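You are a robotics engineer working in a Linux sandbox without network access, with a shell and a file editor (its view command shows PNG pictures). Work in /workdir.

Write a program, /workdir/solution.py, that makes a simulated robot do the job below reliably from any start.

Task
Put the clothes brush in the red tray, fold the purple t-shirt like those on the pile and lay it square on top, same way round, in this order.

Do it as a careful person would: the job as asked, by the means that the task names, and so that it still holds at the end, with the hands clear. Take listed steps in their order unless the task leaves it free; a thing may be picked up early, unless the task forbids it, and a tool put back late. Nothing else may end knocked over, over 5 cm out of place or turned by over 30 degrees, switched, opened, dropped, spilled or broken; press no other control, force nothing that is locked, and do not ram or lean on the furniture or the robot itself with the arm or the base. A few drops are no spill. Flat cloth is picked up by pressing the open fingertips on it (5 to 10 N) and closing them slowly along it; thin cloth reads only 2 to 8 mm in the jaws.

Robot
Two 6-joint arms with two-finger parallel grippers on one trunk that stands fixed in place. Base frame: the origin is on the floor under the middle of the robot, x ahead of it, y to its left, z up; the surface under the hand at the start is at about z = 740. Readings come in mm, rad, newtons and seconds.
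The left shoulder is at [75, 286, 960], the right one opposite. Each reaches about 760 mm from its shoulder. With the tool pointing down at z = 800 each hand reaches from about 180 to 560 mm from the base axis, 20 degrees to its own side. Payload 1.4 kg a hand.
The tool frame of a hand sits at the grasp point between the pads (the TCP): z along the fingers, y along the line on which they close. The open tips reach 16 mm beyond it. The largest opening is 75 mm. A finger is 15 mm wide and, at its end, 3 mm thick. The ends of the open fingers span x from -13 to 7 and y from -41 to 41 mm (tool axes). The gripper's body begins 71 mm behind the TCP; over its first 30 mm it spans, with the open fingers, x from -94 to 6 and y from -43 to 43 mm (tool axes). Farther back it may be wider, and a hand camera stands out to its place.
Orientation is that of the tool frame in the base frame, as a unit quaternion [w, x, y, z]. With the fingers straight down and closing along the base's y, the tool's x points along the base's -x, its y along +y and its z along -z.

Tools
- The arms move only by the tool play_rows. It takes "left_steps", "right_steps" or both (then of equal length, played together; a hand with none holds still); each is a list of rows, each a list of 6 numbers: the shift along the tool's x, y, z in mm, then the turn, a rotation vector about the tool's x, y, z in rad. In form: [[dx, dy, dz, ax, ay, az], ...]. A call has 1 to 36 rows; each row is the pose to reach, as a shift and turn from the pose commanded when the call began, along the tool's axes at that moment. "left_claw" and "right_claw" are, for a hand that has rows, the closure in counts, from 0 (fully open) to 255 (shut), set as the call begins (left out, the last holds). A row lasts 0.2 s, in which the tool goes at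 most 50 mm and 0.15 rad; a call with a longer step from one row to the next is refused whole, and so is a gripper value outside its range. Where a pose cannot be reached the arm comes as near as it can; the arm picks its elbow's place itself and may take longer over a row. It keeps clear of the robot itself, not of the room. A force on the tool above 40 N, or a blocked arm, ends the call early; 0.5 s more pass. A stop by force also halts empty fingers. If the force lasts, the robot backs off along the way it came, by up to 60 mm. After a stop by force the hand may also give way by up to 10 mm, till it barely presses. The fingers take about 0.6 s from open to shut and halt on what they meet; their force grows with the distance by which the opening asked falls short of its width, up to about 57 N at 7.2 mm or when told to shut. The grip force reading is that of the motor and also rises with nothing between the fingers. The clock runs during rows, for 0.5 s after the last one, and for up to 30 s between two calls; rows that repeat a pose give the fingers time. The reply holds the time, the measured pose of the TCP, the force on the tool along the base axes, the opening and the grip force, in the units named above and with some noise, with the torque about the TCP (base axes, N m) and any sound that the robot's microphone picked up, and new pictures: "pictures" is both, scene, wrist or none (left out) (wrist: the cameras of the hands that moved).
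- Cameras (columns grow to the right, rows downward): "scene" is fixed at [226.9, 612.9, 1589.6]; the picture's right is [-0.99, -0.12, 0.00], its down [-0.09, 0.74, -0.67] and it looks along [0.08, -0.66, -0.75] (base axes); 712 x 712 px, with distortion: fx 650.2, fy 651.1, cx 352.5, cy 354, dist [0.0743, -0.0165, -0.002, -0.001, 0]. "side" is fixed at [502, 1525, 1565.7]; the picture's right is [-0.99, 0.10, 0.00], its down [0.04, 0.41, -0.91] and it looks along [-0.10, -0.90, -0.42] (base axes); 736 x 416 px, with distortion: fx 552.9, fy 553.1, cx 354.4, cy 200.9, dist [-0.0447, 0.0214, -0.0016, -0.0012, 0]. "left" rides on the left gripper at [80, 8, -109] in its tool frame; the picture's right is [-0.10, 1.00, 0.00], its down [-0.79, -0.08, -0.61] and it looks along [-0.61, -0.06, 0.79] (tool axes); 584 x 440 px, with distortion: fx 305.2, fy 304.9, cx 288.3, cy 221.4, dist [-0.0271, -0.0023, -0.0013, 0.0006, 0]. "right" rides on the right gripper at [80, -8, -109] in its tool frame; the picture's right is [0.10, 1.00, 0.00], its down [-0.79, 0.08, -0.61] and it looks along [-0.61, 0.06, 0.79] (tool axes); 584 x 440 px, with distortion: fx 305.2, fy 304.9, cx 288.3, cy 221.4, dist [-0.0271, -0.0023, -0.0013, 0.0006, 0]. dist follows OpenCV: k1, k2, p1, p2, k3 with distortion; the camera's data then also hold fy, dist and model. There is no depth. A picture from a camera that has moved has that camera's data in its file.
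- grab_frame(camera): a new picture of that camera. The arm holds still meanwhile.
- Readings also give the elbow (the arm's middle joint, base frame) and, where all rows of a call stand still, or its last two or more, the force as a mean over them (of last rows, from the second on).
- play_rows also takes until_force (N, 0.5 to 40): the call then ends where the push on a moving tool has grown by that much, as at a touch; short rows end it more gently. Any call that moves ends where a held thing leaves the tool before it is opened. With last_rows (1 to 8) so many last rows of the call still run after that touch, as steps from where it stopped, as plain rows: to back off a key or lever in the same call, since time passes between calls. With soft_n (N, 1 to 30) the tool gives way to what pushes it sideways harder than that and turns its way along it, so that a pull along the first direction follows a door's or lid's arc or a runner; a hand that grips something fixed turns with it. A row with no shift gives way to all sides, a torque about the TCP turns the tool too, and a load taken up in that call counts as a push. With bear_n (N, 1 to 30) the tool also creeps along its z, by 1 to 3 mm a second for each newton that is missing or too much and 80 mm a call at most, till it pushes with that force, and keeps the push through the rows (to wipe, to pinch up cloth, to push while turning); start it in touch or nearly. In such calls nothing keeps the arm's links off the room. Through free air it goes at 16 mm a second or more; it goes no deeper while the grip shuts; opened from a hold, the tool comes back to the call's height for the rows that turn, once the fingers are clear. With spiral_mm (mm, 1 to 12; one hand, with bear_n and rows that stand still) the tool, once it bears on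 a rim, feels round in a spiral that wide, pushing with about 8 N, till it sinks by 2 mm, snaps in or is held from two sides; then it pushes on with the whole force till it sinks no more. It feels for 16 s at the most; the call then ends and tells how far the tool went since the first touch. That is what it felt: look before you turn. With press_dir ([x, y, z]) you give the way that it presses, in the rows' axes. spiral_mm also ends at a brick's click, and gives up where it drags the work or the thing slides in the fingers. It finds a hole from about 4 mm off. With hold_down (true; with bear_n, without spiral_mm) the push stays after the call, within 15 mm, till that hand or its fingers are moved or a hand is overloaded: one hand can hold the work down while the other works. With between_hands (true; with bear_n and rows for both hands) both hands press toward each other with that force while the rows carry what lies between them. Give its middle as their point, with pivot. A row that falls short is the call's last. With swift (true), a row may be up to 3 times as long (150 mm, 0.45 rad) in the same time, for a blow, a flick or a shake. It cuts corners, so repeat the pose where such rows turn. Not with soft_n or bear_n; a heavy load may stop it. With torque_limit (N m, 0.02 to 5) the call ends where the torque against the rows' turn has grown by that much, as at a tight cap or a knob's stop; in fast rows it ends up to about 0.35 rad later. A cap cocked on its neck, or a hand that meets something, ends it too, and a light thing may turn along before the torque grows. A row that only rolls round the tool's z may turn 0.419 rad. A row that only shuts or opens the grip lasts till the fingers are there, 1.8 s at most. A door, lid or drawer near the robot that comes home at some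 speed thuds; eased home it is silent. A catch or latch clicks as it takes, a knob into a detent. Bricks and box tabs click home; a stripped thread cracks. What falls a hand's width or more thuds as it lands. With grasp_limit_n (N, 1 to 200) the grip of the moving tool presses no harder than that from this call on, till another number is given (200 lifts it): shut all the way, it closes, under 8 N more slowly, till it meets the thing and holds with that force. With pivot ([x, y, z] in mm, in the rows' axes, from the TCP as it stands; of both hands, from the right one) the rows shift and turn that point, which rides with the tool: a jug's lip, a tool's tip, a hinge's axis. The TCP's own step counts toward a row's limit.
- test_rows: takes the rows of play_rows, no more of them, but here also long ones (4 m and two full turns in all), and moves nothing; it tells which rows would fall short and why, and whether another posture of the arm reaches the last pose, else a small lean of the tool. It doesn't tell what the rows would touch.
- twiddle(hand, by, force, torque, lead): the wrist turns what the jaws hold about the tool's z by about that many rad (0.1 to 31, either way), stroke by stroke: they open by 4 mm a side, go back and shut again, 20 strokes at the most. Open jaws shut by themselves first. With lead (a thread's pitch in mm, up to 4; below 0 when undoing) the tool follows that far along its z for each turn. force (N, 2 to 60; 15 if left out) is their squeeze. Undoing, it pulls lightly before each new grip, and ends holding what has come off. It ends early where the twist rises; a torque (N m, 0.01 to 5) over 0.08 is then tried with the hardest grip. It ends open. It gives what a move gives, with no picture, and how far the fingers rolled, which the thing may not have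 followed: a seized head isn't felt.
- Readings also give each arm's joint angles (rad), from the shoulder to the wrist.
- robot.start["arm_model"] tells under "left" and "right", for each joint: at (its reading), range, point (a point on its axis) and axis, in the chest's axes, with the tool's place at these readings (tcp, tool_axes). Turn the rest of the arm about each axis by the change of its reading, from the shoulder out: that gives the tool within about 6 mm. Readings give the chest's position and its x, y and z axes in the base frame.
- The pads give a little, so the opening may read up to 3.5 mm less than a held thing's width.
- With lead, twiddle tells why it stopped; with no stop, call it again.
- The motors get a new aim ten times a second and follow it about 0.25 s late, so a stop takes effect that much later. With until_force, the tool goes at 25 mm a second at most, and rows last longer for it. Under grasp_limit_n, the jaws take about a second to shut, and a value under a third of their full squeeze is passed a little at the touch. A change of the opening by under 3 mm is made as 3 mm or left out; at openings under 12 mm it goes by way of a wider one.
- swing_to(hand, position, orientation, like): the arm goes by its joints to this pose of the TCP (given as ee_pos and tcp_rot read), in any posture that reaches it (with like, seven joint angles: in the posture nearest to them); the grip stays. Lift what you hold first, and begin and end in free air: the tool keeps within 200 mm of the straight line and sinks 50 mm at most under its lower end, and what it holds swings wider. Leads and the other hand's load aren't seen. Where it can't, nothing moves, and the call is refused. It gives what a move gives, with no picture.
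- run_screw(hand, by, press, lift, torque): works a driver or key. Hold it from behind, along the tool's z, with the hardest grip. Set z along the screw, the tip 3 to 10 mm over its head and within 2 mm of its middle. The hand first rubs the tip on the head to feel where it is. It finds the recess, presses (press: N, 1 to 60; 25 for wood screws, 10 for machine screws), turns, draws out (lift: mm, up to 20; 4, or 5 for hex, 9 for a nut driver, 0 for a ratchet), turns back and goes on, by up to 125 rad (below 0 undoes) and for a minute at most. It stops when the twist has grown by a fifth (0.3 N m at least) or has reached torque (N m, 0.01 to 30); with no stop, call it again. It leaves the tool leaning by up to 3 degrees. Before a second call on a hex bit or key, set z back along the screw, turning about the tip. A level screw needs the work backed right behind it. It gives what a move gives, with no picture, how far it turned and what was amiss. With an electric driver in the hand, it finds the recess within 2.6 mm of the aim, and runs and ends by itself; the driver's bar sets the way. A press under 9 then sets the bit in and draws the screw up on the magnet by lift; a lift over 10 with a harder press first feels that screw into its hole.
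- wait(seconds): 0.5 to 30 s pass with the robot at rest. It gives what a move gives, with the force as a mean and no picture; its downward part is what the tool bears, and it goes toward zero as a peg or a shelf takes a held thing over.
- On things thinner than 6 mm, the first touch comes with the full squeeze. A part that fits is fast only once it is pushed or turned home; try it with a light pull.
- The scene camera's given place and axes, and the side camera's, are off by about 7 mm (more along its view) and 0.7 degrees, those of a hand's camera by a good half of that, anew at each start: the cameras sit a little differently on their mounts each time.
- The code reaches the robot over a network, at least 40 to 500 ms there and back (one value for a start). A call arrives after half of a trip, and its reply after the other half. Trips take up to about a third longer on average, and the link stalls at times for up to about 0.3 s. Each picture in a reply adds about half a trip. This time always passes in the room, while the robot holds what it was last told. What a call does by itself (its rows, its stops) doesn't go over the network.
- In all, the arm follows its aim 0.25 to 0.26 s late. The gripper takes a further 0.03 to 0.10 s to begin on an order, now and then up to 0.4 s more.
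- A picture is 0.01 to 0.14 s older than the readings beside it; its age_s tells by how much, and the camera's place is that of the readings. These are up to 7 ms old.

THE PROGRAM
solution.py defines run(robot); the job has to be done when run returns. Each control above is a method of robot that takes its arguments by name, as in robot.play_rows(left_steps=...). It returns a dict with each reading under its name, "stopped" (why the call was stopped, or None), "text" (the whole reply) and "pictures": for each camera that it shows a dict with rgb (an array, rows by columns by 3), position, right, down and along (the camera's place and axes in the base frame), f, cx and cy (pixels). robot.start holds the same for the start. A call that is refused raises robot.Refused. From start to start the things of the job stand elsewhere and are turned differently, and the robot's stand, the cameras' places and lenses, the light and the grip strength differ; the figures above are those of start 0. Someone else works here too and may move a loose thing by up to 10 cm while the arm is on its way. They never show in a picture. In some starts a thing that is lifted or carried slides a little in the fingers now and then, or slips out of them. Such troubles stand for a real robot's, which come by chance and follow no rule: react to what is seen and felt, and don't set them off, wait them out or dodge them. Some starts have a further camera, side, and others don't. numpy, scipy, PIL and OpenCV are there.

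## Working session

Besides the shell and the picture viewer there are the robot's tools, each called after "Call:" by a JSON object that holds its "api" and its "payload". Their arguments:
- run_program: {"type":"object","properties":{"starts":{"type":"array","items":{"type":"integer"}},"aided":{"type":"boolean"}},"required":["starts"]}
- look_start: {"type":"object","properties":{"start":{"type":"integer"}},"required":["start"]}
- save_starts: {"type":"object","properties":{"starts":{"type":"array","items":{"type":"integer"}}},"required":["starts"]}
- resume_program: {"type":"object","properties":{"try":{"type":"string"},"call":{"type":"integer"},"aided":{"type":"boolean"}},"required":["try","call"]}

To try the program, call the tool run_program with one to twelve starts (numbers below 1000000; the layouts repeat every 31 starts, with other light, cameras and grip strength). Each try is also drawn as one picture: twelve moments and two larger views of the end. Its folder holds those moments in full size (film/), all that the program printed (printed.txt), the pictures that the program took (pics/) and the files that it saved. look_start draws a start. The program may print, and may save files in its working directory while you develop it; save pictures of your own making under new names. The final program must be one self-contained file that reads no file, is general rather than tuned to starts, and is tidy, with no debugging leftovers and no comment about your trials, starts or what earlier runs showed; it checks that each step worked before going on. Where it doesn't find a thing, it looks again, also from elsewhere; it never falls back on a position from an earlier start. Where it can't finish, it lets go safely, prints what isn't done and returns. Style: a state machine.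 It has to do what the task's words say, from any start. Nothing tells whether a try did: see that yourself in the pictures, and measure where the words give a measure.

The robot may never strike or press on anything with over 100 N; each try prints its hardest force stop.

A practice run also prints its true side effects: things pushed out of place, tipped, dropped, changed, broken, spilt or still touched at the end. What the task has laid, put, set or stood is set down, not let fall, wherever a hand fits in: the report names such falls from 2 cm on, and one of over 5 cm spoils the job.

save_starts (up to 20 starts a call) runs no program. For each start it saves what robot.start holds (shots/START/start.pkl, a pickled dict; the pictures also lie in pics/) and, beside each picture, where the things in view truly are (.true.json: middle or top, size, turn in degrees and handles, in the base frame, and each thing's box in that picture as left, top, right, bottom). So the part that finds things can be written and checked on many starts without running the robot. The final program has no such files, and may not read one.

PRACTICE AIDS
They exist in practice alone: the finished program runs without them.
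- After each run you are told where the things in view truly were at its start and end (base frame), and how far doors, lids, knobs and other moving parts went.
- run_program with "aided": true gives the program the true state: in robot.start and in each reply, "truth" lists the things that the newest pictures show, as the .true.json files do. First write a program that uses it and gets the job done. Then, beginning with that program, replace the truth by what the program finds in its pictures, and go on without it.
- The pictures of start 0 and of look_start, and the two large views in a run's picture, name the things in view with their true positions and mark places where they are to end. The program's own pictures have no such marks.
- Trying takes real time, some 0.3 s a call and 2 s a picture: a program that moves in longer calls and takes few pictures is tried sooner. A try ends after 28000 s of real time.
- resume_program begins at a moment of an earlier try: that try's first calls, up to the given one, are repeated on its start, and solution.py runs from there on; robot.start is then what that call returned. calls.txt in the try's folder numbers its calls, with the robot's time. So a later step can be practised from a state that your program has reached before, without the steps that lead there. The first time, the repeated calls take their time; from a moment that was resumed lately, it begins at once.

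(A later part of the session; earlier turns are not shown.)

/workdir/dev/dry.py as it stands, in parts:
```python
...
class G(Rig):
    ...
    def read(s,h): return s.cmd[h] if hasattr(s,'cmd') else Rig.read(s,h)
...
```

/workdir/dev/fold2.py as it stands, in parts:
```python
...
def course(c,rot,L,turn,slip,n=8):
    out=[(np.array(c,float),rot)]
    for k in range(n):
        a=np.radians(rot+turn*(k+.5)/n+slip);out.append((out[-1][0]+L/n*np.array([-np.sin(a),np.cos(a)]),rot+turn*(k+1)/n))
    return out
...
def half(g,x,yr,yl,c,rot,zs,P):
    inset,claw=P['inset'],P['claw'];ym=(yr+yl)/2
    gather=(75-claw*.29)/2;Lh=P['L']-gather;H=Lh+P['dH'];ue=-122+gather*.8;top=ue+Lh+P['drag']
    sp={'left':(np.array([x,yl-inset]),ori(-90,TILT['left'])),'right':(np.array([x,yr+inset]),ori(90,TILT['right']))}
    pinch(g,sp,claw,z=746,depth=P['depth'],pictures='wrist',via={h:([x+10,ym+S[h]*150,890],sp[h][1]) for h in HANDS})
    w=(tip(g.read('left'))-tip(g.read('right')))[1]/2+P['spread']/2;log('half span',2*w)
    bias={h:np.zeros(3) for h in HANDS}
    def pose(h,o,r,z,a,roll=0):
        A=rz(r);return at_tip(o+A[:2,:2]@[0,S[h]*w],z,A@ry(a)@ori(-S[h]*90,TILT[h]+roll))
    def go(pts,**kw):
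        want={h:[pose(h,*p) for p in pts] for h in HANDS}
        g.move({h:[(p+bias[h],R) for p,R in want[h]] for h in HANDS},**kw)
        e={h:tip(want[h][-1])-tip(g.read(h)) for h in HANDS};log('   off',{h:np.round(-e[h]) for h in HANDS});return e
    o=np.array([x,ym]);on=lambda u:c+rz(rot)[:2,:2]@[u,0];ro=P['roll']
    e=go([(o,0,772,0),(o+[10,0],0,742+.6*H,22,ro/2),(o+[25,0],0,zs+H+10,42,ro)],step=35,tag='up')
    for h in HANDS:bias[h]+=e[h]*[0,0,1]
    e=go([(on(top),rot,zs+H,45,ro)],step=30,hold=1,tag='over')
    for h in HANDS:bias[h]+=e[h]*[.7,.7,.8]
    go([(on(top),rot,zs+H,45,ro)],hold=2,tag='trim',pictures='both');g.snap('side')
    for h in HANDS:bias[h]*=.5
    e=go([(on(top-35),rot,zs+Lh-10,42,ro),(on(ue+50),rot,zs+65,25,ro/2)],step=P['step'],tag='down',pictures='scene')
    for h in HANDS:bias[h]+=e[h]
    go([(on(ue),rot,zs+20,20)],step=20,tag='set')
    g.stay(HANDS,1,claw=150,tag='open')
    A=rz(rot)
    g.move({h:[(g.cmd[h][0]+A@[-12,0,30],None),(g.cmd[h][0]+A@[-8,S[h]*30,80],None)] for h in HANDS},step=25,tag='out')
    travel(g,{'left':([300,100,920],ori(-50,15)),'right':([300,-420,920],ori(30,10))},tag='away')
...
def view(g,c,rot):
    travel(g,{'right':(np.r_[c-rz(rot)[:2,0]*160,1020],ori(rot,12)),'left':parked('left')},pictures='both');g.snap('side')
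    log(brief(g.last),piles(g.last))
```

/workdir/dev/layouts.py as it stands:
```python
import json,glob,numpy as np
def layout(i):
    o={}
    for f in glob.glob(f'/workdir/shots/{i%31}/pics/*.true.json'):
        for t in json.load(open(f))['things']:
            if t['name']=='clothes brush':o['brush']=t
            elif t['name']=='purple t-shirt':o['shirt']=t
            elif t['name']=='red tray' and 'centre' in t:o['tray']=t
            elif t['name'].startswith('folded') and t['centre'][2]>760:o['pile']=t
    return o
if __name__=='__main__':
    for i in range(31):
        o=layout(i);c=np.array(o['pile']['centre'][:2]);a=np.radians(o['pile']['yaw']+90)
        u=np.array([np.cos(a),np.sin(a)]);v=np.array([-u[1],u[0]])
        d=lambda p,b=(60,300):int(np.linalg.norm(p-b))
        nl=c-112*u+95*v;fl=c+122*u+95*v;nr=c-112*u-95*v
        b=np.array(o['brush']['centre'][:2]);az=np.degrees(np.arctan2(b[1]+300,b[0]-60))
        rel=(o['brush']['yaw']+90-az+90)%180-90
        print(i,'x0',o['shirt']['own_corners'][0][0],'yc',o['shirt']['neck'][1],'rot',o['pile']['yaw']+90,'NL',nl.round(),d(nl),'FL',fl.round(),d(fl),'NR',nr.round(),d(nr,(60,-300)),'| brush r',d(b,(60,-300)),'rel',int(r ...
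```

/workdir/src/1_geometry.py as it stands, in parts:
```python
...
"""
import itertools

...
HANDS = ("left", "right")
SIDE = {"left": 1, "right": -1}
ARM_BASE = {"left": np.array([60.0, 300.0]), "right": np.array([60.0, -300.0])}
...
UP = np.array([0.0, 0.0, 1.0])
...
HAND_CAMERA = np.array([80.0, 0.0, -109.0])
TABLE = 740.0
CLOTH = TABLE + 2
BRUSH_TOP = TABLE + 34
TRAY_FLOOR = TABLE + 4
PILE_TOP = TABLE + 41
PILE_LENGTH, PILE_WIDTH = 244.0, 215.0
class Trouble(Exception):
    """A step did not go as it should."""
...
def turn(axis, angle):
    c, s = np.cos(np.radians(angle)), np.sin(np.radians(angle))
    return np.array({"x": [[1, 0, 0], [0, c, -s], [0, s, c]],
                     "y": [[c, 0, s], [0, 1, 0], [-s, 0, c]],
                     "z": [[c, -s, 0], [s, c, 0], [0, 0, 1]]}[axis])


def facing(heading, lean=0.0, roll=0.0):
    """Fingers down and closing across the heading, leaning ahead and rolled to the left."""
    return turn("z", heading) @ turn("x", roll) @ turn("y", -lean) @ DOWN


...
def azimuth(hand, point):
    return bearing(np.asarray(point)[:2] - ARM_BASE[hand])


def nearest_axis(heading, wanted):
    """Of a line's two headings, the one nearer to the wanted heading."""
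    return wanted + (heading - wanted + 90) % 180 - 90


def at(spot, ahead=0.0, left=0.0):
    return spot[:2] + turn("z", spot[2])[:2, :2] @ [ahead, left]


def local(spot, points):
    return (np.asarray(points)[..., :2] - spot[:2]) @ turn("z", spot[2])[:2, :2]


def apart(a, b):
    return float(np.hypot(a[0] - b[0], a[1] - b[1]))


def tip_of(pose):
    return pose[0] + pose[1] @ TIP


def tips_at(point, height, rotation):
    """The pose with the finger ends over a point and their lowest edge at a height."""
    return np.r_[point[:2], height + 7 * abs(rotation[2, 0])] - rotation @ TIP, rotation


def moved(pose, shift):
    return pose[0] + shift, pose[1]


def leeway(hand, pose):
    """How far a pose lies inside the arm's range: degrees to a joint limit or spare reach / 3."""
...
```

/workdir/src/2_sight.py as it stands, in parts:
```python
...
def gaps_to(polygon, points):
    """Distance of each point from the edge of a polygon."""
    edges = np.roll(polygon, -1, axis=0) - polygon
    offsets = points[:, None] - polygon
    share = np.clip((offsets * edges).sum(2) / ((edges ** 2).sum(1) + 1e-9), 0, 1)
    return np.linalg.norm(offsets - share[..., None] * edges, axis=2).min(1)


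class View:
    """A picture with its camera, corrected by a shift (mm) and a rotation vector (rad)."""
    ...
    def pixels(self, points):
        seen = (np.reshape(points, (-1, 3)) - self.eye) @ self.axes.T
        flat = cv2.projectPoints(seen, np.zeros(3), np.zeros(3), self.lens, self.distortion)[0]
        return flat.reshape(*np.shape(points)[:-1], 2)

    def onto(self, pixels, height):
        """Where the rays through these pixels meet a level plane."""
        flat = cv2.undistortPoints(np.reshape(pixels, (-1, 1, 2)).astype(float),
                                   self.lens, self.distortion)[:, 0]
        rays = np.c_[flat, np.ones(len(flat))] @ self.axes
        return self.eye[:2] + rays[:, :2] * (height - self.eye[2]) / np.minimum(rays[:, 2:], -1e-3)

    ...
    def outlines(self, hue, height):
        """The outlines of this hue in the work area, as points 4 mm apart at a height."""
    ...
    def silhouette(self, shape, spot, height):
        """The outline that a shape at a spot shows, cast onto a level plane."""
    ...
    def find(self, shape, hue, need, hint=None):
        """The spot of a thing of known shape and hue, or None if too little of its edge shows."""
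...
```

```bash
cd /workdir/src; cat > 3_motion.py <<'E'


# ---------------------------------------------------------------- motion

OPEN, SHUT = 0, 255
ROW_SHIFT, ROW_TURN, ROWS_PER_CALL = 49.0, 0.147, 36


def claw_for(opening):
    return int(np.clip(round((75 - opening) * 255 / 75), OPEN, SHUT))


def parked(hand):
    heading = SIDE[hand] * 98
    return np.r_[at(np.r_[ARM_BASE[hand], heading], 270), 930], facing(heading - SIDE[hand] * 20, 10)


def between(start, end, share):
    rotation = Rotation.from_matrix(start[1].T @ end[1]).as_rotvec() * share
    return start[0] + (end[0] - start[0]) * share, start[1] @ Rotation.from_rotvec(rotation).as_matrix()


def around(hand, start, end, share):
    """Like between, but on an arc round the arm's base."""
    base = np.r_[ARM_BASE[hand], 0]
    angles = [azimuth(hand, pose[0]) for pose in (start, end)]
    ends = [(turn("z", -a) @ (p - base), turn("z", -a) @ r) for a, (p, r) in zip(angles, (start, end))]
    position, rotation = between(*ends, share)
    swing = turn("z", angles[0] + (angles[1] - angles[0]) * share)
    return base + swing @ position, swing @ rotation


def strides(start, end, step):
    angle = np.arccos(np.clip((np.trace(start[1].T @ end[1]) - 1) / 2, -1, 1))
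    return max(np.linalg.norm(end[0] - start[0]) / step, angle / ROW_TURN)


class Arms:
    """Takes the hands through poses. A way maps each moving hand to a list of poses."""

    def __init__(self, robot):
        self.robot = robot
        self.reply = robot.start
        self.aim = {hand: self.pose(hand) for hand in HANDS}
        self.goal = dict(self.aim)
        self.lag = {hand: np.zeros(3) for hand in HANDS}
        self.astray = set()

    def pose(self, hand):
        w, x, y, z = self.reply[hand + "_tcp_rot"]
        return np.array(self.reply[hand + "_ee_pos"], float), Rotation.from_quat([x, y, z, w]).as_matrix()

    def opening(self, hand):
        return self.reply[hand + "_gripper_width"]

    def miss(self, hand):
        return tip_of(self.goal[hand]) - tip_of(self.pose(hand))

    def steps(self, way):
        """Rows for play_rows: shifts and turns from the commanded pose, in its axes."""
        rows = {}
        for hand, poses in way.items():
            origin, axes = self.aim[hand]
            rows[hand + "_steps"] = [np.r_[axes.T @ (p - origin), Rotation.from_matrix(axes.T @ r).as_rotvec()]
                                     .tolist() for p, r in poses]
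        return rows

    def play(self, way, claw=None, **options):
        if claw is not None:
            options.update({hand + "_claw": claw for hand in way})
        self.reply = self.robot.play_rows(**self.steps(way), **options)
        short = re.search(r"out of reach[^(]*\(row (\d+):.*short by ([\d.]+) mm", self.reply["text"])
        for hand, poses in way.items():
            self.aim[hand] = poses[int(short[1]) - 1 if short else -1]
            if self.reply["stopped"] or short and float(short[2]) > 15:
                self.aim[hand] = self.pose(hand)
        if self.reply["stopped"] or short:
            self.astray.update(way)
        if self.reply["stopped"]:
            raise Trouble(f"the move was stopped: {self.reply['stopped']}")
        return not short

    def move(self, way, step=ROW_SHIFT, hold=0, claw=None, arc=False, **options):
        """Go through the way's poses, all hands in step; False if a pose was out of reach."""
        rows = {hand: [self.aim[hand]] for hand in way}
        for poses in zip(*way.values()):
            legs = {hand: (rows[hand][-1], moved(pose, self.lag[hand])) for hand, pose in zip(way, poses)}
            count = max(1, int(np.ceil(max(strides(*leg, step) for leg in legs.values()))))
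            while True:
                shares = np.arange(1, count + 1) / count
                new = {hand: [around(hand, *leg, s) if arc else between(*leg, s) for s in shares]
                       for hand, leg in legs.items()}
                excess = max(strides(a, b, step) for hand in way
                             for a, b in zip([rows[hand][-1]] + new[hand], new[hand]))
                if excess <= 1.001:
                    break
                count += 1
            for hand in way:
                rows[hand] += new[hand]
        rows = {hand: poses[1:] + poses[-1:] * hold for hand, poses in rows.items()}
        self.goal.update({hand: poses[-1] for hand, poses in way.items()})
        total = len(next(iter(rows.values())))
        return all(self.play({hand: poses[first:first + ROWS_PER_CALL] for hand, poses in rows.items()},
                             claw, **options) for first in range(0, total, ROWS_PER_CALL))

    def travel(self, way, **options):
        """A long move through free air."""
        for hand in way:
            self.lag[hand] = np.zeros(3)
        return self.move(way, arc=True, **options)

    def shift(self, hands, shift, **options):
        return self.move({hand: [moved(self.goal[hand], shift)] for hand in hands}, **options)

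    def allow_for_lag(self, hands, share=(1, 1, 1)):
        """The soft joints rest off their aim: from now on, aim beyond by as much."""
        for hand in hands:
            self.lag[hand] = np.clip(self.lag[hand] + self.miss(hand) * share, -25, 25)

    def settle(self, hands, tolerance=3.0):
        if max(np.linalg.norm(self.miss(hand)) for hand in hands) > tolerance:
            self.allow_for_lag(hands)
            self.shift(hands, 0)

    def grip(self, hands, claw, **options):
        self.play({hand: [self.aim[hand]] for hand in hands}, claw, **options)

    def park(self):
        """Take both hands out of the cameras' way; there, a lost command is set anew."""
        hands = [hand for hand in HANDS if apart(self.goal[hand][0], parked(hand)[0]) > 1]
        if hands:
            self.travel({hand: [parked(hand)] for hand in hands})
        for hand in sorted(self.astray):
            position, rotation = parked(hand)
            x, y, z, w = Rotation.from_matrix(rotation).as_quat()
            self.reply = self.robot.swing_to(hand=hand, position=position.tolist(), orientation=[w, x, y, z])
            self.aim[hand] = parked(hand)
            self.astray.discard(hand)
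E
sed -i 's/^import itertools$/import itertools\nimport re/' 1_geometry.py
cat > 4_brush.py <<'E'


# ---------------------------------------------------------------- plans for the brush

GRASP_HEIGHT = BRUSH_TOP - 8


def over_pile(pile, point, margin):
    return bool(np.all(abs(local(pile, point)) < np.array([PILE_LENGTH, PILE_WIDTH]) / 2 + margin))


def camera_clear(pose, pile):
    """Whether the hand's camera stays off the table and the pile."""
    camera = pose[0] + pose[1] @ HAND_CAMERA
    return camera[2] > (PILE_TOP if over_pile(pile, camera, 40) else TABLE) + 34


def upright_grasp(brush):
    """The left hand's pose straight over the brush's middle, if it reaches there."""
    pose = np.r_[brush[:2], GRASP_HEIGHT + 2], facing(nearest_axis(brush[2], azimuth("left", brush)))
    return pose if min(leeway("left", moved(pose, z * UP)) for z in (0, 55)) > 3 else None


def leaning_grasp(brush, pile):
    """The right hand's plainest grasp as (pose, lean), or None.

    To reach farther it leans along the brush, takes it nearer to its end, comes a little
    askew so that the jaws turn it, and rolls.
    """
    outward = azimuth("right", brush)
    axis = np.r_[brush[:2], nearest_axis(brush[2], outward)]
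    sense = np.sign(axis[2] - outward)
    options = itertools.product(range(0, 49, 4), (0, 15, 28, 38), (0, 8, 16, 24), (0, 5, 10))
    for lean, offset, skew, roll in sorted(options, key=lambda o: np.dot(o, (0.15, 0.2, 0.4, 1))):
        if offset + 0.42 * skew > 46:
            continue
        pose = (np.r_[at(axis, -offset), GRASP_HEIGHT + 0.4 * roll],
                facing(axis[2] - sense * skew, lean, -sense * roll))
        if camera_clear(pose, pile) and all(leeway("right", moved(pose, z * UP)) > 3 for z in (0, 55)):
            return pose, lean
    return None


def relay_pose(shirt, lean):
    """Where the right hand sets the brush on the flat shirt, in the left hand's reach."""
    poses = [(np.array([x, y, 0.0]) + (GRASP_HEIGHT + 2) * UP, facing(heading, lean))
             for x in (360, 390) for y in (20, 50) for heading in (10, 25)
             if abs(local(shirt, (x, y))[1]) < 130]
    if not poses:
        raise Trouble("there is no place to pass the brush on")
    return max(poses, key=lambda pose: min(leeway("right", moved(pose, z * UP)) for z in (0, 60)))


def fingertip_press(brush, pile):
    """The right hand's pose with its shut fingers on the brush's back, or None."""
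    outward = azimuth("right", brush)
    for lean, offset, roll in itertools.product(range(30, 66, 3), (0, -20, 20), (0, -25, 25, -45, 45)):
        rotation = facing(outward, lean) @ turn("z", roll)
        pose = tips_at(at(brush, offset), BRUSH_TOP, rotation)
        if camera_clear(pose, pile) and all(leeway("right", moved(pose, z * UP)) > 3 for z in (-15, 30)):
            return pose
    return None
E
cat > 6_job.py <<'E'


# ---------------------------------------------------------------- the job

THINGS = {"brush": (BRUSH, WOOD), "tray": (TRAY, RED), "shirt": (SHIRT, PURPLE), "pile": (PILE, PURPLE)}


class Job:
    """Each state is a method that returns the next state."""

    def __init__(self, robot):
        self.robot = robot
        self.arms = Arms(robot)
        self.correction = np.zeros(6)
        self.view = None
        self.spot = {}

    def glance(self):
        self.view = View(self.robot.grab_frame(camera="scene")["pictures"]["scene"], self.correction)

    def look(self, *names):
        self.arms.park()
        self.glance()
        for name in names:
            spot = self.view.find(*THINGS[name], 0.6, self.spot.get(name))
            if spot is None:
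                raise Trouble(f"the {name} is not to be seen")
            self.spot[name] = spot

    def has_moved(self, name):
        """Whether a new picture shows the thing elsewhere than it was last seen."""
        self.glance()
        spot, before = self.view.find(*THINGS[name], 0.7, self.spot[name]), self.spot[name]
        if spot is None or apart(spot, before) < 7 and abs(nearest_axis(spot[2] - before[2], 0)) < 9:
            return False
        self.spot[name] = spot
        return True

    def take_brush(self, hand, pose):
        """Grasp the brush; gives the height of the grasp."""
        arms = self.arms
        arms.travel({hand: [moved(pose, 110 * UP), moved(pose, 50 * UP)]}, claw=OPEN)
        arms.allow_for_lag([hand], (1, 1, 0.5))
        if self.has_moved("brush"):
            raise Trouble("the brush has been moved")
        arms.move({hand: [pose]}, step=20)
        if arms.miss(hand)[2] < -11:
            raise Trouble("a finger came down on the brush")
        arms.settle([hand])
        arms.grip([hand], SHUT, grasp_limit_n=200)
        self.check_brush_held(hand)
        return arms.pose(hand)[0][2]

    def check_brush_held(self, hand):
        if not 30 < self.arms.opening(hand) < 52:
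            raise Trouble("the brush is not in the hand")

    def set_brush_down(self, hand, pose):
        arms = self.arms
        self.check_brush_held(hand)
        arms.allow_for_lag([hand], (1, 1, 0.5))
        arms.move({hand: [moved(pose, -2 * UP)]}, step=12)
        arms.grip([hand], claw_for(62))
        arms.shift([hand], 75 * UP, step=25)

    def find_brush(self):
        self.look("brush", "tray", "pile")
        brush, tray = self.spot["brush"], self.spot["tray"]
        if np.all(abs(local(tray, [at(brush, -45), at(brush, 45)])) < (82, 38)):
            return None
        if upright_grasp(brush):
            return self.brush_to_tray
        return self.pass_brush if leaning_grasp(brush, self.spot["pile"]) else self.draw_brush

    def draw_brush(self):
        """Slide a brush that lies too far out toward the robot under the fingertips."""
        arms, brush = self.arms, self.spot["brush"]
        pose = fingertip_press(brush, self.spot["pile"])
        if pose is None:
            raise Trouble("the brush is out of reach")
        arms.travel({"right": [moved(pose, (-40, 0, 80)), moved(pose, 25 * UP)]}, claw=SHUT)
        arms.allow_for_lag(["right"], (1, 1, 0.5))
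        if self.has_moved("brush"):
            raise Trouble("the brush has been moved")
        arms.move({"right": [moved(pose, -15 * UP)]}, step=10)
        arms.shift(["right"], turn("z", azimuth("right", brush) + 25) @ (-70, 0, 0), step=10)
        arms.shift(["right"], 70 * UP, step=25)
        return self.find_brush

    def pass_brush(self):
        arms, pile = self.arms, self.spot["pile"]
        pose, lean = leaning_grasp(self.spot["brush"], pile)
        end = relay_pose(self.spot["shirt"], lean)
        height = self.take_brush("right", pose)
        path = [around("right", pose, end, share) for share in np.linspace(0, 1, 12)]
        low = all(camera_clear(moved(p, 35 * UP), pile) and not over_pile(pile, p[0], 75) for p in path)
        lift = (35 if low else 62) * UP
        arms.shift(["right"], lift, step=15)
        arms.allow_for_lag(["right"], (0, 0, 1))
        arms.move({"right": [moved(end, lift)]}, step=30, arc=True)
        self.set_brush_down("right", (np.r_[end[0][:2], height + CLOTH - TABLE], end[1]))
        arms.shift(["right"], 60 * UP)
        return self.find_brush

    def brush_to_tray(self):
        arms = self.arms
        height = self.take_brush("left", upright_grasp(self.spot["brush"]))
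        arms.shift(["left"], 42 * UP, step=15)
        arms.allow_for_lag(["left"], (0, 0, 1))
        for _ in range(3):
            tray = self.spot["tray"]
            end = np.r_[tray[:2], height + TRAY_FLOOR - CLOTH], facing(nearest_axis(tray[2], azimuth("left", tray)))
            arms.move({"left": [moved(end, 40 * UP)]}, step=30, arc=True)
            if not self.has_moved("tray"):
                break
        self.set_brush_down("left", end)
        arms.shift(["left"], 60 * UP)
        return self.find_brush
E
cat > ../dev/hook.py <<'E'
# development hooks: logging and truth
import sys,os,time,pickle,json,traceback
sys.path.insert(0,'/workdir/dev')
from layouts import layout
np.set_printoptions(precision=1,suppress=True,linewidth=200)
_f=open('log.txt','w',buffering=1)
def log(*a): print(*a,file=_f)
def startno(): return int(os.getcwd().split('start')[-1].split('_')[0])
def truths(i):
    o=layout(i);s=o['shirt']['neck']
    return dict(shirt=np.array([s[0]-484,s[1],0]),**{k:np.array([*o[k]['centre'][:2],o[k]['yaw']+90]) for k in ('pile','tray','brush')})
_play=Arms.play;_n=[0]
def _logged(self,way,claw=None,**k):
    t=time.time();fr=sys._getframe(1);who=[]
    while fr and len(who)<6:
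        if fr.f_code.co_name not in('<genexpr>','run','_logged'):who.append(fr.f_code.co_name)
        fr=fr.f_back
    try: return _play(self,way,claw,**k)
    finally:
        r=self.reply;_n[0]+=1
        log(f'[{_n[0]}] {"<".join(who[:4])} rows={len(next(iter(way.values())))} t={r["t"]} real={time.time()-t:.0f} stop={r["stopped"]}')
        for h in way:
            p,R=self.pose(h)
            log('   ',h,'tip',tip_of((p,R)),'off',-self.miss(h),'lag',self.lag[h],'rot',np.degrees(Rotation.from_matrix(R@self.aim[h][1].T).as_rotvec()),'F',r[h+'_contact_force'],'w',self.opening(h),r[h+'_grasp_force'])
        for l in r['text'].split('\n'):
            if not l.startswith(('t:','left_','right_','chest')) and l.strip() and 'joints allow' not in l and 'stops so far' not in l: log('    >',l)
Arms.play=_logged
_find=View.find
def _lfind(self,shape,hue,need,hint=None):
    s=_find(self,shape,hue,need,hint);log('find',[k for k,v in THINGS.items() if v[0] is shape],s,round(self.share,2));return s
View.find=_lfind
def truefit(pic,T,names=('shirt','tray','brush')):
    v=View(pic,np.zeros(6));px={}
    for k in names:
        sh,hue=THINGS[k];h=sh[:,2].mean();sp=_find(v,sh,hue,.3)
        if sp is None or apart(sp,T[k])>45:continue
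        o=np.concatenate(v.outlines(hue,h));o=o[gaps_to(v.silhouette(sh,sp,h),o)<7]
        px[k]=v.pixels(np.c_[o,np.full(len(o),h)])
    sc=np.r_[7,7,7,[np.radians(.5)]*3]
    def f(c):
        w=View(pic,c*sc)
        return np.concatenate([c*4]+[gaps_to(w.silhouette(THINGS[k][0],T[k],THINGS[k][0][:,2].mean()),w.onto(p,THINGS[k][0][:,2].mean())) for k,p in px.items()])
    return least_squares(f,np.zeros(6),loss='soft_l1',f_scale=3).x*sc
E
cat > ../dev/exp017.py <<'E'
def showing(hand,point,eye):
    best=None
    for head,lean,roll in itertools.product((-30,0,30),(-15,0,15,30),(-25,-12,0,12,25)):
        pose=tips_at(point,CLOTH+20,facing(azimuth(hand,point)+head,lean,roll))
        s=eye-tip_of(pose);ang=np.degrees(np.arccos(-s@pose[1][:,2]/np.linalg.norm(s)))
        cam=pose[0]+pose[1]@HAND_CAMERA
        if min(leeway(hand,moved(pose,z*UP)) for z in (0,80))<6 or cam[0]<200:continue
        sc=min(ang,55)-.15*(abs(lean)+abs(roll))-.02*abs(head)
        if best is None or sc>best[0]:best=(sc,pose,(head,lean,roll,round(ang)))
    log('show',hand,point,best[2]);return best[1]
def run(robot):
    j=Job(robot);a=j.arms;T=truths(startno());log(T)
    a.park();j.glance();j.correction=truefit(j.view.picture,T);log('corr',j.correction[:3],np.degrees(j.correction[3:]))
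    j.look('shirt');data=[('park',j.view.picture)];sh=j.spot['shirt']
    for h in HANDS:
        for k,(u,v) in enumerate(((170,90),(370,95),(200,-40))):
            p=showing(h,at(sh,u,SIDE[h]*v),j.view.eye)
            if k==0:
                way={h:[moved(p,90*UP),p]}
                if h=='right':way['left']=[parked('left')]*2
                a.travel(way,claw=SHUT,hold=1)
            else:a.travel({h:[p]},hold=1)
            j.glance();data.append((h,j.view.picture,a.pose(h),robot.grab_frame(camera=h)['pictures'][h]))
        a.shift([h],90*UP)
    pickle.dump((j.correction,data),open('calib.pkl','wb'))
    if startno()%31==0:
        for h in HANDS:
            for x in (200,210):
                for lean in (-7,-11,-15,-19):
                    for dep in (14,22):
                        p=tips_at((x,-SIDE[h]*60),CLOTH-dep,facing(SIDE[h]*17,lean))
                        log('test',h,x,lean,dep,p[0]+p[1]@HAND_CAMERA,robot.test_rows(**a.steps({h:[moved(p,100*UP),p]}))['text'][:130].replace('\n',' '))
    a.astray.add('right')
    state=j.find_brush
    for k in range(12):
        log('STATE',state.__name__)
        try: state=state()
        except Trouble as e:
            log('TROUBLE',e);print(e)
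            hs=[h for h in HANDS if apart(a.goal[h][0],parked(h)[0])>1]
            if hs:
                a.grip(hs,OPEN);a.move({h:[moved(a.aim[h],90*UP)] for h in hs})
            state=j.find_brush
        if state is None:break
    print('t',a.reply['t'],'states',k+1)
E
cat > ../dev/build.sh <<'E'
#!/bin/bash
# build.sh [experiment]: solution.py from src, with the development hooks if an experiment is named
cd /workdir; cat src/[0-9]_*.py > solution.py
[ -n "$1" ] && cat dev/hook.py dev/$1.py >> solution.py
python3 -m py_compile solution.py && wc -l solution.py
E
chmod +x ../dev/build.sh; ../dev/build.sh exp017; grep -rh "out of reach" ../runs/01*/log.txt | cut -c1-200 | sed 's/[0-9.]\+/N/g' | sort | uniq -c; cat ../runs/016_start0/calls.txt | head -5
```

```text
649 solution.py
     12     > left hand out of reach, approached as far as the arm can: row N (row N: joint N at its end (N is at the shoulder); short by N mm and N rad)
      6     > left hand out of reach, approached as far as the arm can: row N (row N: the arm would meet the other arm; short by N mm and N rad)
     54     > left hand out of reach, approached as far as the arm can: row N (row N: the arm would meet the robot's body; short by N mm and N rad)
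     10     > right hand out of reach, approached as far as the arm can: row N (row N: joint N at its end (N is at the shoulder); short by N mm and N rad)
      5     > right hand out of reach, approached as far as the arm can: row N (row N: the arm can't take that pose from this posture; short by N mm and N rad)
      7     > right hand out of reach, approached as far as the arm can: row N (row N: the arm would meet the other arm; short by N mm and N rad)
     44     > right hand out of reach, approached as far as the arm can: row N (row N: the arm would meet the robot's body; short by N mm and N rad)
1 3.5 s play_rows
2 8.8 s play_rows
3 10.2 s play_rows
4 13.1 s play_rows
5 16.3 s play_rows
```

```bash
cd /workdir/dev; cat > fake.py <<'E'
"""fake.py [layouts]: run solution.py against a kinematic stand-in; reports low leeway, guard hits and crashes"""
import sys,os,pickle,traceback,numpy as np
from scipy.spatial.transform import Rotation as Rot
sys.path.insert(0,'/workdir/dev')
from layouts import layout
class Refused(Exception):pass
class Fake:
    Refused=Refused
    def __init__(s,i,M):
        s.M=M;s.start=pickle.load(open(f'/workdir/shots/{i%31}/start.pkl','rb'));s.t=0;s.notes=[]
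        s.p={h:(np.array(s.start[h+'_ee_pos']),Rot.from_quat(np.roll(s.start[h+'_tcp_rot'],-1)).as_matrix()) for h in('left','right')}
        s.w={h:75 for h in s.p};o=layout(i);n=o['shirt']['neck'];s.held=None;s.pin=0
        s.T=dict(shirt=np.array([n[0]-484,n[1],0.]),**{k:np.array([*o[k]['centre'][:2],o[k]['yaw']+90.]) for k in ('pile','tray','brush')})
    def reply(s):
        r=dict(s.start);r['t']=round(s.t,1);r['text']='';r['stopped']=None
        for h,(p,R) in s.p.items():
            q=p.copy();q[2]+=max(0,742-(p+16*R[:,2])[2])
            r[h+'_ee_pos']=q;r[h+'_tcp_rot']=np.roll(Rot.from_matrix(R).as_quat(),1);r[h+'_gripper_width']=s.w[h]
        return r
    def grab_frame(s,camera): s.t+=.5;return {**s.reply(),'pictures':{camera:s.start['pictures'].get(camera,s.start['pictures']['scene'])}}
    def test_rows(s,**k): return {'text':'every row is in reach'}
    def wait(s,seconds): s.t+=seconds;return s.reply()
    def swing_to(s,hand,position,orientation,like=None):
        s.p[hand]=(np.array(position),Rot.from_quat(np.roll(orientation,-1)).as_matrix());s.t+=1;return s.reply()
    def play_rows(s,**k):
        import json;json.dumps(k)
        fr=sys._getframe(1);who=[]
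        while fr:
            if fr.f_code.co_name not in('<genexpr>','run','_logged','play','move','travel','shift','<module>'):who.append(f'{fr.f_code.co_name}')
            fr=fr.f_back
        for h in s.p:
            if h+'_steps' not in k:continue
            rows=k[h+'_steps'];assert 1<=len(rows)<=36;p0,R0=s.p[h];prev=s.p[h];low=(99,);guard=(99,)
            for r in rows:
                q=(p0+R0@r[:3],R0@Rot.from_rotvec(r[3:]).as_matrix())
                assert np.linalg.norm(q[0]-prev[0])<=50 and Rot.from_matrix(prev[1].T@q[1]).magnitude()<=.15,'step'
                prev=q;low=min(low,(round(s.M['leeway'](h,q),1),*q[0].round()))
                c=q[0]+q[1]@[80,0,-109];guard=min(guard,(round(np.linalg.norm(np.maximum(0,[c[0]-160,c[2]-840,abs(c[1])-420]))),*c.round()))
            if low[0]<2.5:s.notes.append(f'{who[0]} {h} leeway {[float(v) for v in low]}')
            if guard[0]<24:s.notes.append(f'{who[0]} {h} guard {[float(v) for v in guard]}')
            s.p[h]=prev;c=k.get(h+'_claw')
            if s.held and s.held[0]==h:
                d=prev[0]+prev[1]@s.held[1];y=prev[1][:,1];s.T['brush']=np.array([d[0],d[1],np.degrees(np.arctan2(y[1],y[0]))+90])
            if c is not None:
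                assert 0<=c<=255;s.w[h]=75-c*75/255
                if s.held and s.held[0]==h and c<255:s.held=None
                if c==255 and len(rows)==1 and prev[0][2]<780:
                    s.w[h]=5
                    if np.hypot(*(prev[0][:2]-s.T['brush'][:2]))<50:s.w[h]=43;s.held=(h,prev[1].T@(np.r_[s.T['brush'][:2],prev[0][2]]-prev[0]))
            if 'draw_brush' in who and prev[0][2]<790 and abs(prev[0][2]-p0[2])<1:s.T['brush'][:2]+=(prev[0]-p0)[:2]
            if 'push_pile' in who and hasattr(s.job,'course'):s.T['pile']=np.array(s.job.course[-1])
        s.t+=.2*len(rows)+.8;return s.reply()
for i in map(int,sys.argv[1:] or range(31)):
    d=f'/tmp/fake/x_start{i}';os.makedirs(d,exist_ok=True);os.chdir(d)
    M={'__name__':'sol'};exec(compile(open('/workdir/solution.py').read(),'solution.py','exec'),M);r=Fake(i,M)
    init=M['Job'].__init__
    def init2(self,robot,init=init):init(self,robot);r.job=self
    M['Job'].__init__=init2
    def find(self,shape,hue,need,hint=None,M=M,r=r):
        self.share=1;return r.T[[k for k,v in M['THINGS'].items() if v[0] is shape][0]].copy()
    M['View'].find=find;M['truefit']=lambda*a:np.zeros(6)
    if 'fake_setup' in M:M['fake_setup'](r)
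    print(i,end=' ')
    try:M['run'](r)
    except Exception:traceback.print_exc()
    for n in dict.fromkeys(r.notes):print('     ',n)
E
python3 fake.py 2>&1 | head -150
```

```text
0 t 104.5 states 7
      take_brush right leeway [-0.9, 643.0, -454.0, 880.0]
1 t 88.9 states 5
      take_brush right leeway [1.6, 625.0, -345.0, 876.0]
2 t 87.1 states 5
      take_brush right leeway [0.6, 612.0, -432.0, 876.0]
3 t 87.5 states 5
      take_brush right leeway [-1.1, 574.0, -418.0, 876.0]
4 t 87.9 states 5
      take_brush right leeway [1.1, 703.0, -374.0, 876.0]
5 t 87.3 states 5
      take_brush right leeway [-0.3, 711.0, -269.0, 876.0]
6 t 87.9 states 5
      take_brush right leeway [0.0, 707.0, -420.0, 880.0]
7 t 88.1 states 5
      take_brush right leeway [-0.0, 708.0, -301.0, 878.0]
8 t 105.1 states 7
      take_brush right leeway [0.7, 653.0, -404.0, 876.0]
9 t 89.1 states 5
      take_brush right leeway [2.1, 709.0, -222.0, 876.0]
10 t 88.7 states 5
      take_brush right leeway [-1.1, 643.0, -463.0, 876.0]
11 t 87.5 states 5
      take_brush right leeway [0.1, 647.0, -310.0, 876.0]
12 t 88.5 states 5
13 t 88.3 states 5
      take_brush right leeway [1.8, 619.0, -464.0, 876.0]
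14 t 87.7 states 5
      take_brush right leeway [0.5, 697.0, -366.0, 876.0]
15 t 88.7 states 5
      take_brush right leeway [2.2, 651.0, -395.0, 876.0]
16 t 88.9 states 5
      take_brush right leeway [0.7, 702.0, -308.0, 876.0]
17 t 86.5 states 5
      take_brush right leeway [-0.6, 638.0, -383.0, 876.0]
18 t 88.3 states 5
      take_brush right leeway [0.9, 696.0, -335.0, 876.0]
19 t 86.5 states 5
      take_brush right leeway [0.5, 617.0, -328.0, 876.0]
20 t 87.7 states 5
      take_brush right leeway [0.6, 637.0, -374.0, 876.0]
21 t 87.9 states 5
      take_brush right leeway [1.8, 645.0, -378.0, 876.0]
22 t 103.5 states 7
      take_brush right leeway [-0.8, 632.0, -306.0, 876.0]
23 t 86.1 states 5
      take_brush right leeway [-0.9, 625.0, -340.0, 876.0]
24 t 88.7 states 5
      take_brush right leeway [1.5, 668.0, -212.0, 878.0]
25 t 120.9 states 9
      take_brush right leeway [-0.2, 603.0, -489.0, 876.0]
26 t 88.5 states 5
      take_brush right leeway [0.3, 685.0, -432.0, 876.0]
27 t 88.9 states 5
      take_brush right leeway [2.2, 686.0, -221.0, 876.0]
28 t 88.3 states 5
      take_brush right leeway [0.6, 631.0, -391.0, 876.0]
29 t 87.1 states 5
      take_brush right leeway [0.3, 582.0, -345.0, 878.0]
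30 t 88.1 states 5
      take_brush right leeway [-0.9, 639.0, -471.0, 880.0]
```

```bash
cd /workdir/src; python3 - <<'E'
import re
s=open('4_brush.py').read()
s=s.replace("return camera[2] > (PILE_TOP if over_pile(pile, camera, 40) else TABLE) + 34","return camera[2] > (PILE_TOP + 26 if over_pile(pile, camera, 30) else TABLE + 34)")
s=s.replace("""(0, 15, 28, 38), (0, 8, 16, 24), (0, 5, 10))""","""(0, 15, 28, 36, 45), (0, 8, 16, 24), ROLLS)""")
s=s.replace("GRASP_HEIGHT = BRUSH_TOP - 8\n","GRASP_HEIGHT = BRUSH_TOP - 7\nROLLS = (0, 5, 10)\n")
s+='''

def drawing_shift(brush, pile, shirt):
    """The shortest slide that brings the brush within the right hand's grasp, clear of the cloth."""
    cloth = np.array([at(shirt, u, v) for u, v, _ in SHIRT])
    for distance, aside in itertools.product((50, 75, 100), (0, 25, -25, 50)):
        shift = turn("z", azimuth("right", brush) + aside) @ (-distance, 0, 0)
        spine = np.array([at(brush + shift, u) for u in (-45, 0, 45)])
        if (gaps_to(cloth, spine).min() > 30 and not any(over_pile(pile, p, 30) for p in spine)
                and leaning_grasp(brush + 0.7 * shift, pile)):
            return shift
    return None
'''
open('4_brush.py','w').write(s)
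s=open('6_job.py').read()
s=s.replace("""        arms.travel({hand: [moved(pose, 110 * UP), moved(pose, 50 * UP)]}, claw=OPEN)""","""        arms.travel({hand: [drawn_back(hand, pose), moved(pose, 50 * UP)]}, claw=OPEN)""")
s=s.replace("""        pose = fingertip_press(brush, self.spot["pile"])
        if pose is None:""","""        pose = fingertip_press(brush, self.spot["pile"])
        shift = drawing_shift(brush, self.spot["pile"], self.spot["shirt"])
        if pose is None or shift is None:""")
s=s.replace("moved(pose, (-40, 0, 80)), moved(pose, 25 * UP)","drawn_back(\"right\", pose), moved(pose, 25 * UP)")
s=s.replace("""arms.shift(["right"], turn("z", azimuth("right", brush) + 25) @ (-70, 0, 0), step=10)""","""arms.shift(["right"], shift, step=10)""")
open('6_job.py','w').write(s)
s=open('3_motion.py').read()
s=s.replace('''def between(start''','''def drawn_back(hand, pose):
    """A pose above the given one and nearer to the arm's base, to come in from."""
    return moved(pose, turn("z", azimuth(hand, pose[0])) @ (-35, 0, 105))


def between(start''')
open('3_motion.py','w').write(s)
s=open('../dev/exp017.py').read()
s=s.replace("def run(robot):\n","def run(robot):\n    global ROLLS\n    if startno()>=31:ROLLS=(0,5,10,15,20)\n")
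open('../dev/exp017.py','w').write(s)
E
../dev/build.sh exp017; cd ../dev; python3 fake.py $(seq 0 31) 53 2>&1 | head -150; grep -h "STATE\|TROUBLE" /tmp/fake/x_start25/log.txt
```

```text
670 solution.py
0 t 103.9 states 7
1 t 88.3 states 5
2 t 86.7 states 5
3 t 86.9 states 5
4 t 87.1 states 5
5 t 86.7 states 5
6 t 87.3 states 5
7 t 87.5 states 5
8 t 88.7 states 5
9 t 88.3 states 5
10 t 88.1 states 5
11 t 86.7 states 5
12 t 87.9 states 5
13 t 87.7 states 5
14 t 87.1 states 5
15 t 88.1 states 5
16 t 88.1 states 5
17 t 85.9 states 5
18 t 87.7 states 5
19 t 85.9 states 5
20 t 87.1 states 5
21 t 87.3 states 5
22 t 102.9 states 7
23 t 85.5 states 5
24 t 87.1 states 5
25 the brush is out of reach
the brush is out of reach
the brush is out of reach
the brush is out of reach
the brush is out of reach
the brush is out of reach
t 41.8 states 12
26 t 87.9 states 5
27 t 88.5 states 5
28 t 87.5 states 5
29 t 86.7 states 5
30 t 87.7 states 5
31 t 88.1 states 5
53 t 86.7 states 5
STATE find_brush
STATE draw_brush
TROUBLE the brush is out of reach
STATE find_brush
STATE draw_brush
TROUBLE the brush is out of reach
STATE find_brush
STATE draw_brush
TROUBLE the brush is out of reach
STATE find_brush
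STATE draw_brush
TROUBLE the brush is out of reach
STATE find_brush
STATE draw_brush
TROUBLE the brush is out of reach
STATE find_brush
STATE draw_brush
TROUBLE the brush is out of reach
```

```bash
cd /workdir/src; python3 - <<'E'
s=open('4_brush.py').read()
i=s.index('def drawing_shift')
s=s[:i]+'''def drawing_shift(brush, pile, shirt):
    """A slide clear of the cloth that brings the brush within the right hand's grasp, or nearer."""
    cloth = np.array([at(shirt, u, v) for u, v, _ in SHIRT])
    clear = None
    for distance, aside in itertools.product((55, 80, 105), (25, -25, 0)):
        shift = turn("z", azimuth("right", brush) + aside) @ (-distance, 0, 0)
        spine = np.array([at(brush + shift, u) for u in (-45, 0, 45)])
        if gaps_to(cloth, spine).min() > 30 and not any(over_pile(pile, p, 30) for p in spine):
            clear = shift
            if leaning_grasp(brush + 0.8 * shift, pile):
                break
    return clear
'''
open('4_brush.py','w').write(s)
E
../dev/build.sh exp017; cd ../dev; time python3 fake.py 0 22 25 2>&1 | head -150; grep -A12 "STATE draw" /tmp/fake/x_start25/log.txt | cut -c1-150; mkdir -p /tmp/x_start25; cd /tmp/x_start25; python3 - <<'E'
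exec(open('/workdir/solution.py').read())
for i in (0,22,25,8,6):
    T=truths(i);t=time.time();g=leaning_grasp(T['brush'],T['pile']);print(i,g and (g[0][0],g[1]),time.time()-t)
    t=time.time();p=fingertip_press(T['brush'],T['pile']);print(p,drawing_shift(T['brush'],T['pile'],T['shirt']),time.time()-t)
E
```

```text
672 solution.py
0 t 103.5 states 7
22 t 102.7 states 7
25 t 106.1 states 7
STATE draw_brush
[11] move<travel<draw_brush<<module> rows=23 t=47.7 real=0 stop=None
    right tip [ 741.  -464.   802.8] off [ 0.  0. -0.] lag [0. 0. 0.] rot [-0. -0.  0.] F [0.3, -0.1, 0.2] w 0.0 0.0
[12] move<draw_brush<<module> rows=4 t=49.8 real=0 stop=None
    right tip [ 741.  -464.   762.8] off [-0. -0. -0.] lag [-0. -0.  0.] rot [-0. -0.  0.] F [0.3, -0.1, 0.2] w 0.0 0.0
[13] move<shift<draw_brush<<module> rows=11 t=52.8 real=0 stop=None
    right tip [ 638.1 -484.9  762.8] off [-0. -0. -0.] lag [-0. -0.  0.] rot [-0. -0.  0.] F [0.3, -0.1, 0.2] w 0.0 0.0
[14] move<shift<draw_brush<<module> rows=3 t=54.2 real=0 stop=None
    right tip [ 638.1 -484.9  832.8] off [-0. -0. -0.] lag [-0. -0.  0.] rot [-0. -0.  0.] F [0.3, -0.1, 0.2] w 0.0 0.0
STATE find_brush
[15] move<travel<park<look rows=19 t=58.8 real=0 stop=None
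    right tip [  23.  -570.1  914.2] off [-0.  0. -0.] lag [0. 0. 0.] rot [ 0. -0.  0.] F [0.3, -0.1, 0.2] w 0.0 0.0
STATE pass_brush
0 None 0.07712960243225098
(array([ 700.5, -435.8,  789.2]), array([[-0.7, -0.4,  0.7],
       [-0.6,  0.8, -0.1],
       [-0.5, -0.5, -0.7]])) [-43.9  33.1   0. ] 0.14438962936401367
22 None 0.07706856727600098
(array([ 685.6, -294.4,  790.1]), array([[-0.6, -0.6,  0.5],
       [-0.7,  0.7,  0. ],
       [-0.4, -0.4, -0.8]])) [-48.9 -25.3   0. ] 0.07509613037109375
25 None 0.07649469375610352
(array([ 728.9, -461.1,  787.9]), array([[-0.6, -0.3,  0.8],
       [-0.6,  0.8, -0.2],
       [-0.5, -0.5, -0.6]])) [-102.9  -20.9    0. ] 0.5499477386474609
8 (array([ 675. , -382.2,  767. ]), 36) 0.025841236114501953
(array([ 690.7, -381.5,  789.9]), array([[-0.7, -0.5,  0.6],
       [-0.6,  0.8, -0.1],
       [-0.4, -0.4, -0.8]])) [-52.4 -16.8   0. ] 0.013352394104003906
6 (array([ 713.9, -412.5,  771. ]), 48) 0.0757601261138916
(array([ 708.8, -405.2,  789.2]), array([[-0.6, -0.4,  0.7],
       [-0.6,  0.8, -0.1],
       [-0.5, -0.5, -0.7]])) [-52.5 -16.3   0. ] 0.0473780632019043
real	0m3.415s
user	0m3.531s
sys	0m0.068s
```

```bash
cd /workdir/src; sed -i 's/for lean, offset, roll in itertools.product(range(30, 66, 3), (0, -20, 20), (0, -25, 25, -45, 45)):/for twist, lean, offset in itertools.product((0, -25, 25, -45, 45), range(30, 66, 3), (0, -20, 20)):/; s/rotation = facing(outward, lean) @ turn("z", roll)/rotation = facing(outward, lean) @ turn("z", twist)/' 4_brush.py; ../dev/build.sh exp017; cd ../dev; python3 fake.py 0 31 22 25 6 7 8 24 26 5 13 29 2>&1
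```

```text
672 solution.py
0 t 103.1 states 7
31 t 88.1 states 5
22 t 102.7 states 7
25 t 106.1 states 7
6 t 87.3 states 5
7 t 87.5 states 5
8 t 88.7 states 5
24 t 87.1 states 5
26 t 87.9 states 5
5 t 86.7 states 5
13 t 87.7 states 5
29 t 86.7 states 5
```

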